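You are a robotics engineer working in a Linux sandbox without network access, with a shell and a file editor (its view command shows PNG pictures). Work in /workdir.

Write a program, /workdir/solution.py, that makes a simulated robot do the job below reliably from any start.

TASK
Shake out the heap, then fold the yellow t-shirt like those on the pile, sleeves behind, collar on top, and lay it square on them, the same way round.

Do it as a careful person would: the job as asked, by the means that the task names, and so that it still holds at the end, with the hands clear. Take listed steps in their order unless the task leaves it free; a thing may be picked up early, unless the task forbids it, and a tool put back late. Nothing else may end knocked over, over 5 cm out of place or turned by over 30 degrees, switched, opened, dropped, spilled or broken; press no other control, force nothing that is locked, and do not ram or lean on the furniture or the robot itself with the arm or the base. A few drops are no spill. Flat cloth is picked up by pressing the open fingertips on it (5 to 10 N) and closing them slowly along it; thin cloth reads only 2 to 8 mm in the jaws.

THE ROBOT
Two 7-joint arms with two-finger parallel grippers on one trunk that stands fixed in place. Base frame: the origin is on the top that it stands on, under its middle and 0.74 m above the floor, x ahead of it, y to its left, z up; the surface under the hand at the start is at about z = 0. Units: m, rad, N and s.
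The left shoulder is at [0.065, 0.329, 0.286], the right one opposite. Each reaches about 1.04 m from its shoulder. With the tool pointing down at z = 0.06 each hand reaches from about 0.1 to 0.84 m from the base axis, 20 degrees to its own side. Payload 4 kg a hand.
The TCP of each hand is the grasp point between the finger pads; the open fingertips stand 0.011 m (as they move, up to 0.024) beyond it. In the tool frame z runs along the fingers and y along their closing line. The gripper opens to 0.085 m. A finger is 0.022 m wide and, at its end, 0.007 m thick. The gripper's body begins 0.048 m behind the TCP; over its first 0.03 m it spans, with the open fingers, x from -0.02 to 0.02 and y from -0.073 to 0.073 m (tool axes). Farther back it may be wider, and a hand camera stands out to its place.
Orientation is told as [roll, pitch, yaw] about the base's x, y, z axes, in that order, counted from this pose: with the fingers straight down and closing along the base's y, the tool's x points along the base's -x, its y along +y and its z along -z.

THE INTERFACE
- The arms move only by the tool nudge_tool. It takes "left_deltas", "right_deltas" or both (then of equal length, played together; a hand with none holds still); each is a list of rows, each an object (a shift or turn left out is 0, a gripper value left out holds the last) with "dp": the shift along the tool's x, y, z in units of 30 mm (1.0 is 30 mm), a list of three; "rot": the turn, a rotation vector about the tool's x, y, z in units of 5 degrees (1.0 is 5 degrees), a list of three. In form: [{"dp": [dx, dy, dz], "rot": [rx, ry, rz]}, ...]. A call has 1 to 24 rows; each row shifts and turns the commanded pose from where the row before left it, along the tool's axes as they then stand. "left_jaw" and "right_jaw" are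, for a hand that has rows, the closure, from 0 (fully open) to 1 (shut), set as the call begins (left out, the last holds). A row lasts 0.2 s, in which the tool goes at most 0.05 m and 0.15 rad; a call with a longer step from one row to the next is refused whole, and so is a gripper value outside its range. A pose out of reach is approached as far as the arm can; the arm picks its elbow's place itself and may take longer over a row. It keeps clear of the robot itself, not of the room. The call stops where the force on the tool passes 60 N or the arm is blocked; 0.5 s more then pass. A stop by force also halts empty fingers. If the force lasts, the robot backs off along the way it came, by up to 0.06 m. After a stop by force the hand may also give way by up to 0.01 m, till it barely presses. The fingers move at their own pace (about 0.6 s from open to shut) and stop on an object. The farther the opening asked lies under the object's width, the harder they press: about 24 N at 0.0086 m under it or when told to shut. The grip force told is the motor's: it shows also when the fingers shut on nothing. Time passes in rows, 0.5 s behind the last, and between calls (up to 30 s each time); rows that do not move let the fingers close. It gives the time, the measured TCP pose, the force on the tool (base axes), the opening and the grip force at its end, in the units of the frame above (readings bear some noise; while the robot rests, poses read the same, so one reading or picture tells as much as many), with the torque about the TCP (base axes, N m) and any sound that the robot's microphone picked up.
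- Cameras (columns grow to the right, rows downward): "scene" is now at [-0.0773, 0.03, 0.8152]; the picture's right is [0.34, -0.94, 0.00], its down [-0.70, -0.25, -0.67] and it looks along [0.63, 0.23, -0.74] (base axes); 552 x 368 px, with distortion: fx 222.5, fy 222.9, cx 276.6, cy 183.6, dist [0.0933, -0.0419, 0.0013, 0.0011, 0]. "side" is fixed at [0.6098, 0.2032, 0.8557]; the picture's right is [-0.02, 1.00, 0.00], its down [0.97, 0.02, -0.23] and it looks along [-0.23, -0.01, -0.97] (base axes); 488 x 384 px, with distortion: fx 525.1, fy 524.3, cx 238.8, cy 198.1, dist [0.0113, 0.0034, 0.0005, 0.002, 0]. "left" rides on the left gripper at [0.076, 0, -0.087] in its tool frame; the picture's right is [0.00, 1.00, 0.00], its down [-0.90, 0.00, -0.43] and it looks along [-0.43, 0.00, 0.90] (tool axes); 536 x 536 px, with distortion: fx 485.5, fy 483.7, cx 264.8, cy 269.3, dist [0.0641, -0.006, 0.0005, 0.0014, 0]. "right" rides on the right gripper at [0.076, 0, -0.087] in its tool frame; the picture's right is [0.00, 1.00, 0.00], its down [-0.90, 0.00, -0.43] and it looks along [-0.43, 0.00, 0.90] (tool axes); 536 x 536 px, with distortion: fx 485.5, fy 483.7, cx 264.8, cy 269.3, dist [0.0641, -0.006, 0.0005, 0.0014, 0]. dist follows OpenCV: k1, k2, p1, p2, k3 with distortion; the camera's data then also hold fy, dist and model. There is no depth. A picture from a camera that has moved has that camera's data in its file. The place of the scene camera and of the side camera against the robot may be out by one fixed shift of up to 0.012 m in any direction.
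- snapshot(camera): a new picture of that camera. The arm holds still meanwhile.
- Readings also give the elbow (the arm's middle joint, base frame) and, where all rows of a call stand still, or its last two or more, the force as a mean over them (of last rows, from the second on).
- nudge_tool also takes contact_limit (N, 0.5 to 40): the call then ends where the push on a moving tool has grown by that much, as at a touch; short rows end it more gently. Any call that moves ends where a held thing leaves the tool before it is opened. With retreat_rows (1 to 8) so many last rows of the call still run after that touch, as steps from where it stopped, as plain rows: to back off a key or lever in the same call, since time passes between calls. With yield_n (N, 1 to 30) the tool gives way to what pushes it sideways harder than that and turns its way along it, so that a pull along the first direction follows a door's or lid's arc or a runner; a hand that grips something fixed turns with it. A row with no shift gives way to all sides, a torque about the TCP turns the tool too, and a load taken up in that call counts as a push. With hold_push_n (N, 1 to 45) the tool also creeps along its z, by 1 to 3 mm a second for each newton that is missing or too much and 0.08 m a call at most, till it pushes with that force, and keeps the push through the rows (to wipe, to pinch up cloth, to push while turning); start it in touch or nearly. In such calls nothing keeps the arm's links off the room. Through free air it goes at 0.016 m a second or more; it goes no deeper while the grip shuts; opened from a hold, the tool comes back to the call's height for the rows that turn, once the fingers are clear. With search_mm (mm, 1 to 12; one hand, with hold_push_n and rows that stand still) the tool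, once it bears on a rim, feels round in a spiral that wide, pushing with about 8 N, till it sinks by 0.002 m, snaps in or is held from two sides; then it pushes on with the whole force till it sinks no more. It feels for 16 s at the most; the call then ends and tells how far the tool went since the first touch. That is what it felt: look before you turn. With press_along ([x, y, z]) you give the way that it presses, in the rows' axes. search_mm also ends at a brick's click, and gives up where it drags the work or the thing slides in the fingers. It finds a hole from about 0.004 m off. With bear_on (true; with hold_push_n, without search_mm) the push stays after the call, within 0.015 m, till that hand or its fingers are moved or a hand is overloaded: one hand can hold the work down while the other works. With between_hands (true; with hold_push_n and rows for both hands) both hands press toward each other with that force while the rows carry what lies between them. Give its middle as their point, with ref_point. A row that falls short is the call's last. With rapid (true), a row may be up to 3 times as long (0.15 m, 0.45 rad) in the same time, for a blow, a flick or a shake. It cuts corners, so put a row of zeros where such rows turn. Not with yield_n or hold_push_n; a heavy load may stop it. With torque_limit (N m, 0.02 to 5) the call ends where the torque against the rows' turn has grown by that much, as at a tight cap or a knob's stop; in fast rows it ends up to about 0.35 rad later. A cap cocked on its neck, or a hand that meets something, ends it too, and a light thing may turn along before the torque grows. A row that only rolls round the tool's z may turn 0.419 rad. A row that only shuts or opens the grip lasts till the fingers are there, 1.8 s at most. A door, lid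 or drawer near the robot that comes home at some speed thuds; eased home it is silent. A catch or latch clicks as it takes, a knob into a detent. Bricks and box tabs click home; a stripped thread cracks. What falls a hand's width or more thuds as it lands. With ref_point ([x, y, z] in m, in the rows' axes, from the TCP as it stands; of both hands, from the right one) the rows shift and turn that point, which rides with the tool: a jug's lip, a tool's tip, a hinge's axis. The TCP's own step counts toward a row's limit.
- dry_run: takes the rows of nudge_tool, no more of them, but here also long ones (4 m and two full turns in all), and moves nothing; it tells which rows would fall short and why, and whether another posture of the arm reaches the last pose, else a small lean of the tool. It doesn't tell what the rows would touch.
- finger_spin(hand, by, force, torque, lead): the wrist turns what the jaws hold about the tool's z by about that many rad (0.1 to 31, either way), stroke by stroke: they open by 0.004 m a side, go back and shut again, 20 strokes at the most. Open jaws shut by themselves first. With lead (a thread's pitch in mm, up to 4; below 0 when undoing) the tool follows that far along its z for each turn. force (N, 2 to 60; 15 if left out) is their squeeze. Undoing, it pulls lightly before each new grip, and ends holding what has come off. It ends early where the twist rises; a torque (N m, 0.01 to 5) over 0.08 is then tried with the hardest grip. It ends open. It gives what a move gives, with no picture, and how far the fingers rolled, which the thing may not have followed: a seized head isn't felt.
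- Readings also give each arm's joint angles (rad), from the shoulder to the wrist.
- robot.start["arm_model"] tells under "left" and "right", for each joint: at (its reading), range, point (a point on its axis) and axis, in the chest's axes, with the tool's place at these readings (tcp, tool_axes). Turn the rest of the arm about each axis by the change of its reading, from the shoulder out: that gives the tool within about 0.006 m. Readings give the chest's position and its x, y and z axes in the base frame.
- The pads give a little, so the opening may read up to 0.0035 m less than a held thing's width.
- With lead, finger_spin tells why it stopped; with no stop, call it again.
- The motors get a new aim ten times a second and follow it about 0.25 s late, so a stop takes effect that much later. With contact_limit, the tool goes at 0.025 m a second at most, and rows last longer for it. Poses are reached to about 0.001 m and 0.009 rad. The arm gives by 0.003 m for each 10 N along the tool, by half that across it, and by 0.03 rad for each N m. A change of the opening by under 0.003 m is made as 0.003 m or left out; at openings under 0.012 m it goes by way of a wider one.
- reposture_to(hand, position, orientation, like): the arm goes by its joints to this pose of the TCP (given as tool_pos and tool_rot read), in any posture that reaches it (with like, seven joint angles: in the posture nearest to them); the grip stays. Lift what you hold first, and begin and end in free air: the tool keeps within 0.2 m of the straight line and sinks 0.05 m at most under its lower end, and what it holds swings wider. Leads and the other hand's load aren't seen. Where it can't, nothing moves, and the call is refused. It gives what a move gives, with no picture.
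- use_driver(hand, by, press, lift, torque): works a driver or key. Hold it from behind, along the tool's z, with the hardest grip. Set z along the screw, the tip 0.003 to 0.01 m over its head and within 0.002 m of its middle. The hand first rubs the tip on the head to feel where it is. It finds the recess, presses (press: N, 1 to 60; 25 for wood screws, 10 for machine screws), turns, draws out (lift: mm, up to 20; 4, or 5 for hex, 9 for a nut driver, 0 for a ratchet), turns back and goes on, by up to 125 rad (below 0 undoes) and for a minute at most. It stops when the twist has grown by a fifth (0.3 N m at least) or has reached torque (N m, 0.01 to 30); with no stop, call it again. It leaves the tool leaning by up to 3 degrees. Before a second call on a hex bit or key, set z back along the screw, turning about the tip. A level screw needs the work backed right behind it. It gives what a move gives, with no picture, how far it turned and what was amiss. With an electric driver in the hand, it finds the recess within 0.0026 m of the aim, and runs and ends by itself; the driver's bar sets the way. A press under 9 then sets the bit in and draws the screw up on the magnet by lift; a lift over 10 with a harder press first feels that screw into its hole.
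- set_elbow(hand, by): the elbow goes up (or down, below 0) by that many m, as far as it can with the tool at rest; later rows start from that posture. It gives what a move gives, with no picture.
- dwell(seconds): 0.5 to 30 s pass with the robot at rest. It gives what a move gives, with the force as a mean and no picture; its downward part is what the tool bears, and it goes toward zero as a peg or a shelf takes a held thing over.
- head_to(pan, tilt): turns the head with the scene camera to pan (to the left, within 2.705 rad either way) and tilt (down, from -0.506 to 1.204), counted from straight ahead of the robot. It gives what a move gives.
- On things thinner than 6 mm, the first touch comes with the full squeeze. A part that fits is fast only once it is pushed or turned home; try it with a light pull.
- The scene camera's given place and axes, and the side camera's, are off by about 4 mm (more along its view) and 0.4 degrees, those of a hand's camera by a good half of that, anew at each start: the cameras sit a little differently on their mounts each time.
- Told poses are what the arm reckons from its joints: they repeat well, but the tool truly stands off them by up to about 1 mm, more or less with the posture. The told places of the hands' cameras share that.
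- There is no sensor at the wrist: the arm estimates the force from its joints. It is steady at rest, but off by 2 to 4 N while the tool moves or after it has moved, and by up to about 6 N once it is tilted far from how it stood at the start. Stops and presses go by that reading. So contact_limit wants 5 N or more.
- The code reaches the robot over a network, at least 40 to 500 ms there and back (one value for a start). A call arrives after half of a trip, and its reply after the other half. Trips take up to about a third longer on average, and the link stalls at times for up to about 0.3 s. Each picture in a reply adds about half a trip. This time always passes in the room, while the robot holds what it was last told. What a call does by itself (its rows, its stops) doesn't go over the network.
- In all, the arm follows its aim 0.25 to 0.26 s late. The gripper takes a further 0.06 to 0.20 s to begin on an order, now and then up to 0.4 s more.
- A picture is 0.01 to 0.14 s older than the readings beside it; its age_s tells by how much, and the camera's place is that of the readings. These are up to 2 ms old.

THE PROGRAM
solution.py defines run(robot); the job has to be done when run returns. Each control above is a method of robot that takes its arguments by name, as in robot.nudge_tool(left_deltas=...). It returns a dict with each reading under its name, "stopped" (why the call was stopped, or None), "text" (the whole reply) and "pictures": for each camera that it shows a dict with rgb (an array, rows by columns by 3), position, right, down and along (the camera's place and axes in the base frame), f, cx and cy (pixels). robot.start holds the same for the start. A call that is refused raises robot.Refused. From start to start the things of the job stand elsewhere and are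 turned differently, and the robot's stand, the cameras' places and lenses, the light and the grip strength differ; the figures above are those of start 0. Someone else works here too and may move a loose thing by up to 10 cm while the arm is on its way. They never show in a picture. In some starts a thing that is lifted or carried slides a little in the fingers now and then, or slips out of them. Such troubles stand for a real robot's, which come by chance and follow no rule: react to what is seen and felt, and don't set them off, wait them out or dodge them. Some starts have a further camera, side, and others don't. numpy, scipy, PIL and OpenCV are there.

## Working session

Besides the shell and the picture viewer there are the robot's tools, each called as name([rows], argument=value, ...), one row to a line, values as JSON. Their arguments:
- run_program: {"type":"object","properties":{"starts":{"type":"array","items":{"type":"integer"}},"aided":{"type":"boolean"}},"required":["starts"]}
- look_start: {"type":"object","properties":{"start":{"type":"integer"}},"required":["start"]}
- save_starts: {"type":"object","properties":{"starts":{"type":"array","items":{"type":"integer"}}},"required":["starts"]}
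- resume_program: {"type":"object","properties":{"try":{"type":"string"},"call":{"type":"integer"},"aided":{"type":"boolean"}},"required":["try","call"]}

Start 0 reads:
time: 0.0
left_tool_pos: [0.3953, 0.3741, 0.2977]
left_tool_rot: [-0.002, -0.003, -0.002]
left_force: [0.0, 0.0, 0.0]
left_torque: [0.0, 0.0, 0.0]
left_grip_width: 0.0853
left_finger_force: 0.0
left_joint angles: [1.847, -0.581, 1.4, 1.824, 0.578, 1.449, 2.588]
left_elbow: [0.1318, 0.5451, 0.641]
right_tool_pos: [0.3763, 0.0007, 0.2723]
right_tool_rot: [-0.004, 0.0, 0.002]
right_force: [0.0, 0.0, 0.0]
right_torque: [0.0, 0.0, 0.0]
right_grip_width: 0.0853
right_finger_force: 0.0
right_joint angles: [0.801, 0.386, -0.007, 1.489, 0.005, 1.269, 2.334]
right_elbow: [0.1739, -0.22, 0.6759]
chest position: [0.0001, -0.0001, 0.2857]
chest axes: [[1.0, -0.0002, 0.0], [0.0002, 1.0, 0.0], [0.0, 0.0, 1.0]]
head pan, tilt: [0.347, 0.833]
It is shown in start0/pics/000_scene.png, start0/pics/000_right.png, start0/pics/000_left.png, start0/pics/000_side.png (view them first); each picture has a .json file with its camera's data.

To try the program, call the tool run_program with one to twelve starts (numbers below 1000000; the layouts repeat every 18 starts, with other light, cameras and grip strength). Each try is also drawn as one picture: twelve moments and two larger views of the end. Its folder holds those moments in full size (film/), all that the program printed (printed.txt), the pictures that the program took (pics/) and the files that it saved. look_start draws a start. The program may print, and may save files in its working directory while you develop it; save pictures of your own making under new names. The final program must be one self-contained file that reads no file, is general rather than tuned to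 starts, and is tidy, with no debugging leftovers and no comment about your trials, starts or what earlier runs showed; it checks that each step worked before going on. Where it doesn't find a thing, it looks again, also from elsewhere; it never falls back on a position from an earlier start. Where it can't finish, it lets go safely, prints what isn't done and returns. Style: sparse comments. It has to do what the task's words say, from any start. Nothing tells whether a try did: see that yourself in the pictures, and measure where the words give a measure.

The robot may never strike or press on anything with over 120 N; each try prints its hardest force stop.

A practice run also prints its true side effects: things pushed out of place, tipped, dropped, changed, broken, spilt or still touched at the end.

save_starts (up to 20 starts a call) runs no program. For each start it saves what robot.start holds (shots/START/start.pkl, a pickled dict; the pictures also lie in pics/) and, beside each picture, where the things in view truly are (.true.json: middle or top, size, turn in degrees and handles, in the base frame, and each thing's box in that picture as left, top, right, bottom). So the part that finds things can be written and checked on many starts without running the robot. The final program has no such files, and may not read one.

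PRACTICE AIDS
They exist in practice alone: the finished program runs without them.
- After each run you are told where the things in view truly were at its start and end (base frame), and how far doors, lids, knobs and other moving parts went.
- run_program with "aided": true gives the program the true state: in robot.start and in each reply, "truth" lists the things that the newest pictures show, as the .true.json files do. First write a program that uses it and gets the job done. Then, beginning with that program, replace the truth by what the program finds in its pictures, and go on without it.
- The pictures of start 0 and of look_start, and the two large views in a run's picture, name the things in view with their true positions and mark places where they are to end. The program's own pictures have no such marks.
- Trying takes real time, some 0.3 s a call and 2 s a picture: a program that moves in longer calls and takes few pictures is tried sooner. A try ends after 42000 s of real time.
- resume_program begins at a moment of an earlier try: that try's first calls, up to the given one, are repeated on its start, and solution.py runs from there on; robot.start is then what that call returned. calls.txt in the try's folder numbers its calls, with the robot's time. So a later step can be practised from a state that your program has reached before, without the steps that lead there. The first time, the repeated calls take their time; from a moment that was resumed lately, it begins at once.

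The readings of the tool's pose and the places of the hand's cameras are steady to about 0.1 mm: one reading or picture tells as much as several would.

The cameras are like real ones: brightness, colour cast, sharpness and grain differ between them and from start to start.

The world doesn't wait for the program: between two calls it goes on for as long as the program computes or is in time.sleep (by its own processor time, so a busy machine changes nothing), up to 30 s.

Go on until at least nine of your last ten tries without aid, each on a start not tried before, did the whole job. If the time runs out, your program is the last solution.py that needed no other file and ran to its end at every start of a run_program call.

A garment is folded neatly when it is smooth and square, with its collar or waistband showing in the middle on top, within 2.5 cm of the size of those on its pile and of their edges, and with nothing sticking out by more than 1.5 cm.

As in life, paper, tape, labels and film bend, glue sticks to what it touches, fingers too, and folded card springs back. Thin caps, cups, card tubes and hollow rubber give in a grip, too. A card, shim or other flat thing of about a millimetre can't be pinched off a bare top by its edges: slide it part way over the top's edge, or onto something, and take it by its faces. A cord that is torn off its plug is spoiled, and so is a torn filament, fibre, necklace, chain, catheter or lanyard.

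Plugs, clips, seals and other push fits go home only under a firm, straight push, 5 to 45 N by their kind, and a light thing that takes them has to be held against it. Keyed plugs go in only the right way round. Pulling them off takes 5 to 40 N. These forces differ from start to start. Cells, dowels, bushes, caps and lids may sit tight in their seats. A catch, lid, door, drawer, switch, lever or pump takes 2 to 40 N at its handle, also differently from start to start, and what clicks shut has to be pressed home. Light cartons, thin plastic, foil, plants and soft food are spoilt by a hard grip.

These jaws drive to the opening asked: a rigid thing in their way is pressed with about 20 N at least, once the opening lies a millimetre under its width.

```bash
cd /workdir; ls -laR . | head -50; cat start0/pics/*.json; nproc; free -g; python3 -c "import numpy, scipy, cv2, PIL; print(numpy.__version__, scipy.__version__, cv2.__version__)"; pip list 2>/dev/null
```

```text
.:
total 16
drwxr-xr-x  4 agent agent 4096 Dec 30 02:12 .
drwxr-xr-x 22 root  root  4096 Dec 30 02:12 ..
drwxr-xr-x  2 agent agent 4096 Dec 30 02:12 pics
drwxr-xr-x  3 agent agent 4096 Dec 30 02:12 start0

./pics:
total 8
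drwxr-xr-x 2 agent agent 4096 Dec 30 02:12 .
drwxr-xr-x 4 agent agent 4096 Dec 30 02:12 ..

./start0:
total 12
drwxr-xr-x 3 agent agent 4096 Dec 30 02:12 .
drwxr-xr-x 4 agent agent 4096 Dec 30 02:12 ..
drwxr-xr-x 2 agent agent 4096 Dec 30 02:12 pics

./start0/pics:
total 1296
drwxr-xr-x 2 agent agent   4096 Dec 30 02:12 .
drwxr-xr-x 3 agent agent   4096 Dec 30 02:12 ..
-rw-r--r-- 1 agent agent    273 Jan  1  1970 000_left.json
-rw-r--r-- 1 agent agent 299836 Jan  1  1970 000_left.png
-rw-r--r-- 1 agent agent    274 Jan  1  1970 000_right.json
-rw-r--r-- 1 agent agent 384535 Jan  1  1970 000_right.png
-rw-r--r-- 1 agent agent    274 Jan  1  1970 000_scene.json
-rw-r--r-- 1 agent agent 326670 Jan  1  1970 000_scene.png
-rw-r--r-- 1 agent agent    273 Jan  1  1970 000_side.json
-rw-r--r-- 1 agent agent 285276 Jan  1  1970 000_side.png
{"position": [0.3193, 0.3733, 0.3837], "right": [0.0027, 1.0, -0.0037], "down": [0.9009, -0.0008, 0.4341], "along": [0.4341, -0.0045, -0.9009], "f": 485.5, "cx": 264.8, "cy": 269.3, "fy": 483.7, "dist": [0.0641, -0.006, 0.0005, 0.0014, 0], "model": "radial", "age_s": 0.05}{"position": [0.3002, -0.0004, 0.3604], "right": [0.0002, 1.0, -0.0043], "down": [0.9024, 0.0017, 0.4309], "along": [0.4309, -0.0039, -0.9023], "f": 485.5, "cx": 264.8, "cy": 269.3, "fy": 483.7, "dist": [0.0641, -0.006, 0.0005, 0.0014, 0], "model": "radial", "age_s": 0.053}{"position": [-0.0773, 0.03, 0.8152], "right": [0.341, -0.9401, 0.0], "down": [-0.6954, -0.2522, -0.6729], "along": [0.6325, 0.2294, -0.7398], "f": 222.5, "cx": 276.6, "cy": 183.6, "fy": 222.9, "dist": [0.0933, -0.0419, 0.0013, 0.0011, 0], "model": "radial", "age_s": 0.043}{"position": [0.6098, 0.2032, 0.8557], "right": [-0.024, 0.9997, 0.0], "down": [0.9732, 0.0234, -0.2287], "along": [-0.2286, -0.0055, -0.9735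], "f": 525.1, "cx": 238.8, "cy": 198.1, "fy": 524.3, "dist": [0.0113, 0.0034, 0.0005, 0.002, 0], "model": "radial", "age_s": 0.036}2
               total        used        free      shared  buff/cache   available
Mem:               3           0           3           0           0           3
Swap:              0           0           0
2.3.5 1.16.1 4.12.0
```

View /workdir/start0/pics/000_scene.png

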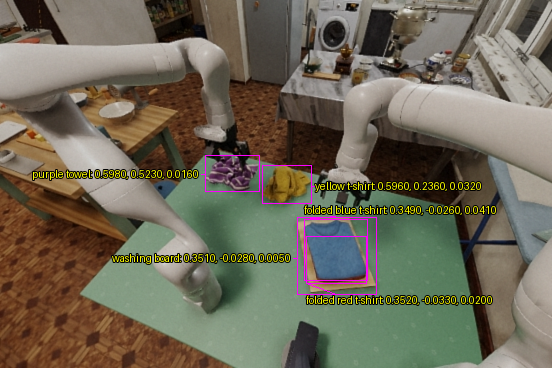

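View /workdir/start0/pics/000_side.png

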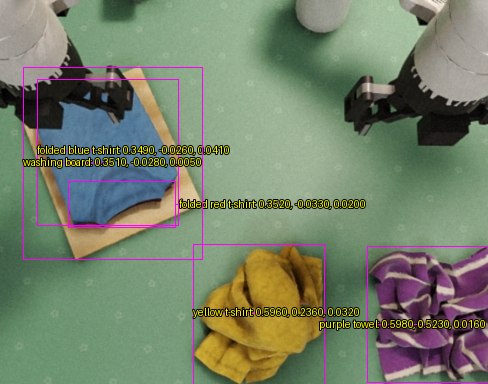

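View /workdir/start0/pics/000_left.png

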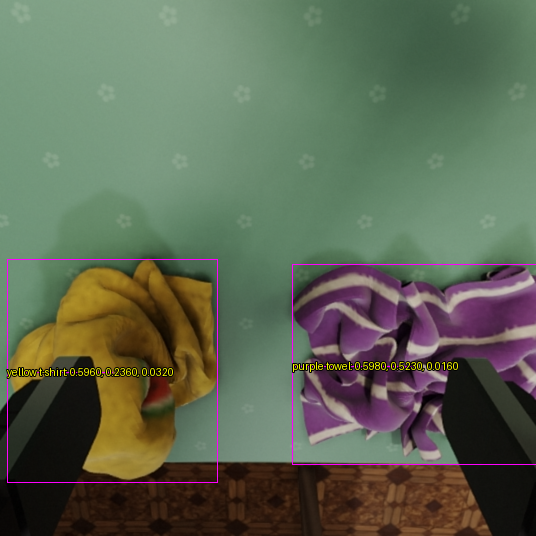

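View /workdir/start0/pics/000_right.png

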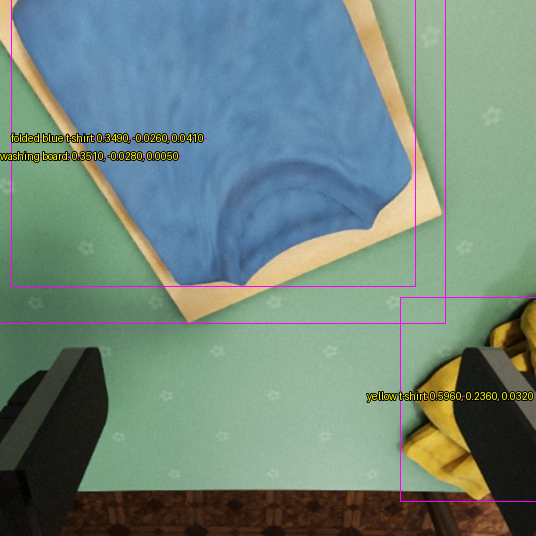

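save_starts(starts=[0,1,2,3,4,5,6,7,8,9,10,11,12,13,14,15,16,17])

```text
shots/0: start.pkl, pics/000_scene.true.json, pics/000_right.true.json, pics/000_left.true.json, pics/000_side.true.json
shots/1: start.pkl, pics/000_scene.true.json, pics/000_right.true.json, pics/000_left.true.json, pics/000_side.true.json
shots/2: start.pkl, pics/000_scene.true.json, pics/000_right.true.json, pics/000_left.true.json, pics/000_side.true.json
shots/3: start.pkl, pics/000_scene.true.json, pics/000_right.true.json, pics/000_left.true.json, pics/000_side.true.json
shots/4: start.pkl, pics/000_scene.true.json, pics/000_right.true.json, pics/000_left.true.json, pics/000_side.true.json
shots/5: start.pkl, pics/000_scene.true.json, pics/000_right.true.json, pics/000_left.true.json, pics/000_side.true.json
shots/6: start.pkl, pics/000_scene.true.json, pics/000_right.true.json, pics/000_left.true.json, pics/000_side.true.json
shots/7: start.pkl, pics/000_scene.true.json, pics/000_right.true.json, pics/000_left.true.json, pics/000_side.true.json
shots/8: start.pkl, pics/000_scene.true.json, pics/000_right.true.json, pics/000_left.true.json, pics/000_side.true.json
shots/9: start.pkl, pics/000_scene.true.json, pics/000_right.true.json, pics/000_left.true.json, pics/000_side.true.json
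shots/10: start.pkl, pics/000_scene.true.json, pics/000_right.true.json, pics/000_left.true.json, pics/000_side.true.json
shots/11: start.pkl, pics/000_scene.true.json, pics/000_right.true.json, pics/000_left.true.json, pics/000_side.true.json
shots/12: start.pkl, pics/000_scene.true.json, pics/000_right.true.json, pics/000_left.true.json, pics/000_side.true.json
shots/13: start.pkl, pics/000_scene.true.json, pics/000_right.true.json, pics/000_left.true.json, pics/000_side.true.json
shots/14: start.pkl, pics/000_scene.true.json, pics/000_right.true.json, pics/000_left.true.json, pics/000_side.true.json
shots/15: start.pkl, pics/000_scene.true.json, pics/000_right.true.json, pics/000_left.true.json, pics/000_side.true.json
shots/16: start.pkl, pics/000_scene.true.json, pics/000_right.true.json, pics/000_left.true.json, pics/000_side.true.json
shots/17: start.pkl, pics/000_scene.true.json, pics/000_right.true.json, pics/000_left.true.json, pics/000_side.true.json
```

```bash
cd /workdir; ls -R shots/0; cat shots/0/pics/000_scene.true.json; echo; python3 -c "
import pickle,numpy as np
d=pickle.load(open('shots/0/start.pkl','rb'))
for k,v in d.items():
    if k=='pictures':
        for c,p in v.items(): print(c,{a:(b.shape if hasattr(b,'shape') and b.size>10 else b) for a,b in p.items()})
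    else: print(k,v)
"
```

```text
shots/0:
pics
start.pkl

shots/0/pics:
000_left.json
000_left.png
000_left.true.json
000_right.json
000_right.png
000_right.true.json
000_scene.json
000_scene.png
000_scene.true.json
000_side.json
000_side.png
000_side.true.json
{"time_s": 0.0, "things": [{"name": "yellow t-shirt", "centre": [0.596, 0.236, 0.032], "corners": [[0.7, 0.207, 0.002], [0.511, 0.325, 0.003], [0.488, 0.272, 0.004], [0.66, 0.127, 0.008]], "top_z": 0.111, "own_corners": [[0.518, 0.221, 0.001], [0.588, 0.239, 0.001], [0.659, 0.146, 0.001], [0.53, 0.305, 0.001]], "lies_open": 0.21, "neck": [0.682, 0.226, 0.005], "box": [262, 165, 311, 203]}, {"name": "folded blue t-shirt", "centre": [0.349, -0.026, 0.041], "size": [0.189, 0.229, 0.021], "yaw": -63.0, "tilt": 0, "foot_top_z": [0.031, 0.052], "box": [304, 219, 367, 280]}, {"name": "folded red t-shirt", "centre": [0.352, -0.033, 0.02], "size": [0.189, 0.229, 0.021], "yaw": -65.0, "tilt": 0, "foot_top_z": [0.008, 0.032], "box": [306, 236, 366, 283]}, {"name": "washing board", "centre": [0.351, -0.028, 0.005], "size": [0.22, 0.27, 0.01], "yaw": -64.0, "tilt": 0, "foot_top_z": [0.0, 0.01], "box": [297, 217, 376, 294]}, {"name": "purple towel", "centre": [0.598, 0.523, 0.016], "corners": [[0.693, 0.419, 0.012], [0.684, 0.628, 0.001], [0.509, 0.628, 0.001], [0.518, 0.407, 0.001]], "top_z": 0.049, "own_corners": [[0.53, 0.397, 0.001], [0.693, 0.419, 0.012], [0.653, 0.626, 0.001], [0.509, 0.628, 0.001]], "lies_open": 0.29, "box": [205, 155, 259, 191]}]}
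stopped None
text time: 0.0
left_tool_pos: [0.3953, 0.3741, 0.2977]
left_tool_rot: [-0.002, -0.003, -0.002]
left_force: [0.0, 0.0, 0.0]
left_torque: [0.0, 0.0, 0.0]
left_grip_width: 0.0853
left_finger_force: 0.0
left_joint angles: [1.847, -0.581, 1.4, 1.824, 0.578, 1.449, 2.588]
left_elbow: [0.1318, 0.5451, 0.641]
right_tool_pos: [0.3763, 0.0007, 0.2723]
right_tool_rot: [-0.004, 0.0, 0.002]
right_force: [0.0, 0.0, 0.0]
right_torque: [0.0, 0.0, 0.0]
right_grip_width: 0.0853
right_finger_force: 0.0
right_joint angles: [0.801, 0.386, -0.007, 1.489, 0.005, 1.269, 2.334]
right_elbow: [0.1739, -0.22, 0.6759]
chest position: [0.0001, -0.0001, 0.2857]
chest axes: [[1.0, -0.0002, 0.0], [0.0002, 1.0, 0.0], [0.0, 0.0, 1.0]]
head pan, tilt: [0.347, 0.833]
time 0.0
left_tool_pos [0.3953, 0.3741, 0.2977]
left_tool_rot [-0.002, -0.003, -0.002]
left_force [0.0, 0.0, 0.0]
left_torque [0.0, 0.0, 0.0]
left_grip_width 0.0853
left_finger_force 0.0
left_joint angles [1.847, -0.581, 1.4, 1.824, 0.578, 1.449, 2.588]
left_elbow [0.1318, 0.5451, 0.641]
right_tool_pos [0.3763, 0.0007, 0.2723]
right_tool_rot [-0.004, 0.0, 0.002]
right_force [0.0, 0.0, 0.0]
right_torque [0.0, 0.0, 0.0]
right_grip_width 0.0853
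right_finger_force 0.0
right_joint angles [0.801, 0.386, -0.007, 1.489, 0.005, 1.269, 2.334]
right_elbow [0.1739, -0.22, 0.6759]
chest position [0.0001, -0.0001, 0.2857]
chest axes [[1.0, -0.0002, 0.0], [0.0002, 1.0, 0.0], [0.0, 0.0, 1.0]]
head pan, tilt [0.347, 0.833]
scene {'position': array([-0.0773,  0.03  ,  0.8152]), 'right': array([ 0.341 , -0.9401,  0.    ]), 'down': array([-0.6954, -0.2522, -0.6729]), 'along': array([ 0.6325,  0.2294, -0.7398]), 'f': 222.5, 'cx': 276.6, 'cy': 183.6, 'fy': 222.9, 'dist': array([ 0.0933, -0.0419,  0.0013,  0.0011,  0.    ]), 'model': 'radial', 'age_s': 0.043, 'rgb': (368, 552, 3)}
right {'position': array([ 0.3002, -0.0004,  0.3604]), 'right': array([ 2.0e-04,  1.0e+00, -4.3e-03]), 'down': array([0.9024, 0.0017, 0.4309]), 'along': array([ 0.4309, -0.0039, -0.9023]), 'f': 485.5, 'cx': 264.8, 'cy': 269.3, 'fy': 483.7, 'dist': array([ 0.0641, -0.006 ,  0.0005,  0.0014,  0.    ]), 'model': 'radial', 'age_s': 0.053, 'rgb': (536, 536, 3)}
left {'position': array([0.3193, 0.3733, 0.3837]), 'right': array([ 0.0027,  1.    , -0.0037]), 'down': array([ 9.009e-01, -8.000e-04,  4.341e-01]), 'along': array([ 0.4341, -0.0045, -0.9009]), 'f': 485.5, 'cx': 264.8, 'cy': 269.3, 'fy': 483.7, 'dist': array([ 0.0641, -0.006 ,  0.0005,  0.0014,  0.    ]), 'model': 'radial', 'age_s': 0.05, 'rgb': (536, 536, 3)}
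side {'position': array([0.6098, 0.2032, 0.8557]), 'right': array([-0.024 ,  0.9997,  0.    ]), 'down': array([ 0.9732,  0.0234, -0.2287]), 'along': array([-0.2286, -0.0055, -0.9735]), 'f': 525.1, 'cx': 238.8, 'cy': 198.1, 'fy': 524.3, 'dist': array([0.0113, 0.0034, 0.0005, 0.002 , 0.    ]), 'model': 'radial', 'age_s': 0.036, 'rgb': (384, 488, 3)}
arm_model {'left': {'at': [1.84621, -0.58207, 1.4001, 1.823, 0.57701, 1.44845, 2.58745], 'range': [[-3.05433, 3.05433], [-2.19911, 2.19911], [-3.05433, 3.05433], [0.03491, 2.53073], [-3.05433, 3.05433], [-2.04204, 2.04204], [-3.05433, 3.05433]], 'point': [[0.06, 0.33, -0.1283], [0.0652, 0.3285, 0.0], [0.1028, 0.4381, 0.1758], [0.1317, 0.5446, 0.355], [0.3051, 0.4307, 0.3338], [0.3944, 0.375, 0.3213], [0.3949, 0.3745, 0.1539]], 'axis': [[0.0, 0.0, -1.0], [0.9623, -0.272, 0.0], [0.1495, 0.529, 0.8354], [0.3874, 0.746, -0.5417], [0.8436, -0.5238, -0.1181], [0.5275, 0.8495, 0.0], [0.0034, -0.0021, -1.0]], 'slides': [False, False, False, False, False, False, False], 'tcp': [0.3954, 0.3742, 0.0118], 'tool_axes': [[-1.0, 0.0016, -0.0034], [0.0016, 1.0, -0.0021], [0.0034, -0.0021, -1.0]]}, 'right': {'at': [0.80146, 0.38589, -0.00681, 1.48789, 0.00471, 1.26973, 2.33385], 'range': [[-3.05433, 3.05433], [-2.19911, 2.19911], [-3.05433, 3.05433], [0.03491, 2.53073], [-3.05433, 3.05433], [-2.04204, 2.04204], [-3.05433, 3.05433]], 'point': [[0.06, -0.33, -0.1283], [0.0639, -0.3337, 0.0], [0.1235, -0.2813, 0.1949], [0.174, -0.22, 0.3899], [0.3068, -0.0717, 0.3277], [0.3765, 0.0015, 0.2961], [0.3764, 0.0012, 0.1286]], 'axis': [[0.0, 0.0, 1.0], [-0.7184, 0.6957, 0.0], [-0.2618, -0.2704, -0.9265], [-0.7227, 0.6912, 0.0025], [-0.6591, -0.6903, 0.2984], [-0.7237, 0.6901, -0.002], [-0.0002, 0.0027, 1.0]], 'slides': [False, False, False, False, False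, False, False], 'tcp': [0.3764, 0.0008, -0.0134], 'tool_axes': [[-1.0, -0.0013, -0.0002], [-0.0013, 1.0, -0.0027], [0.0002, -0.0027, -1.0]]}}
```

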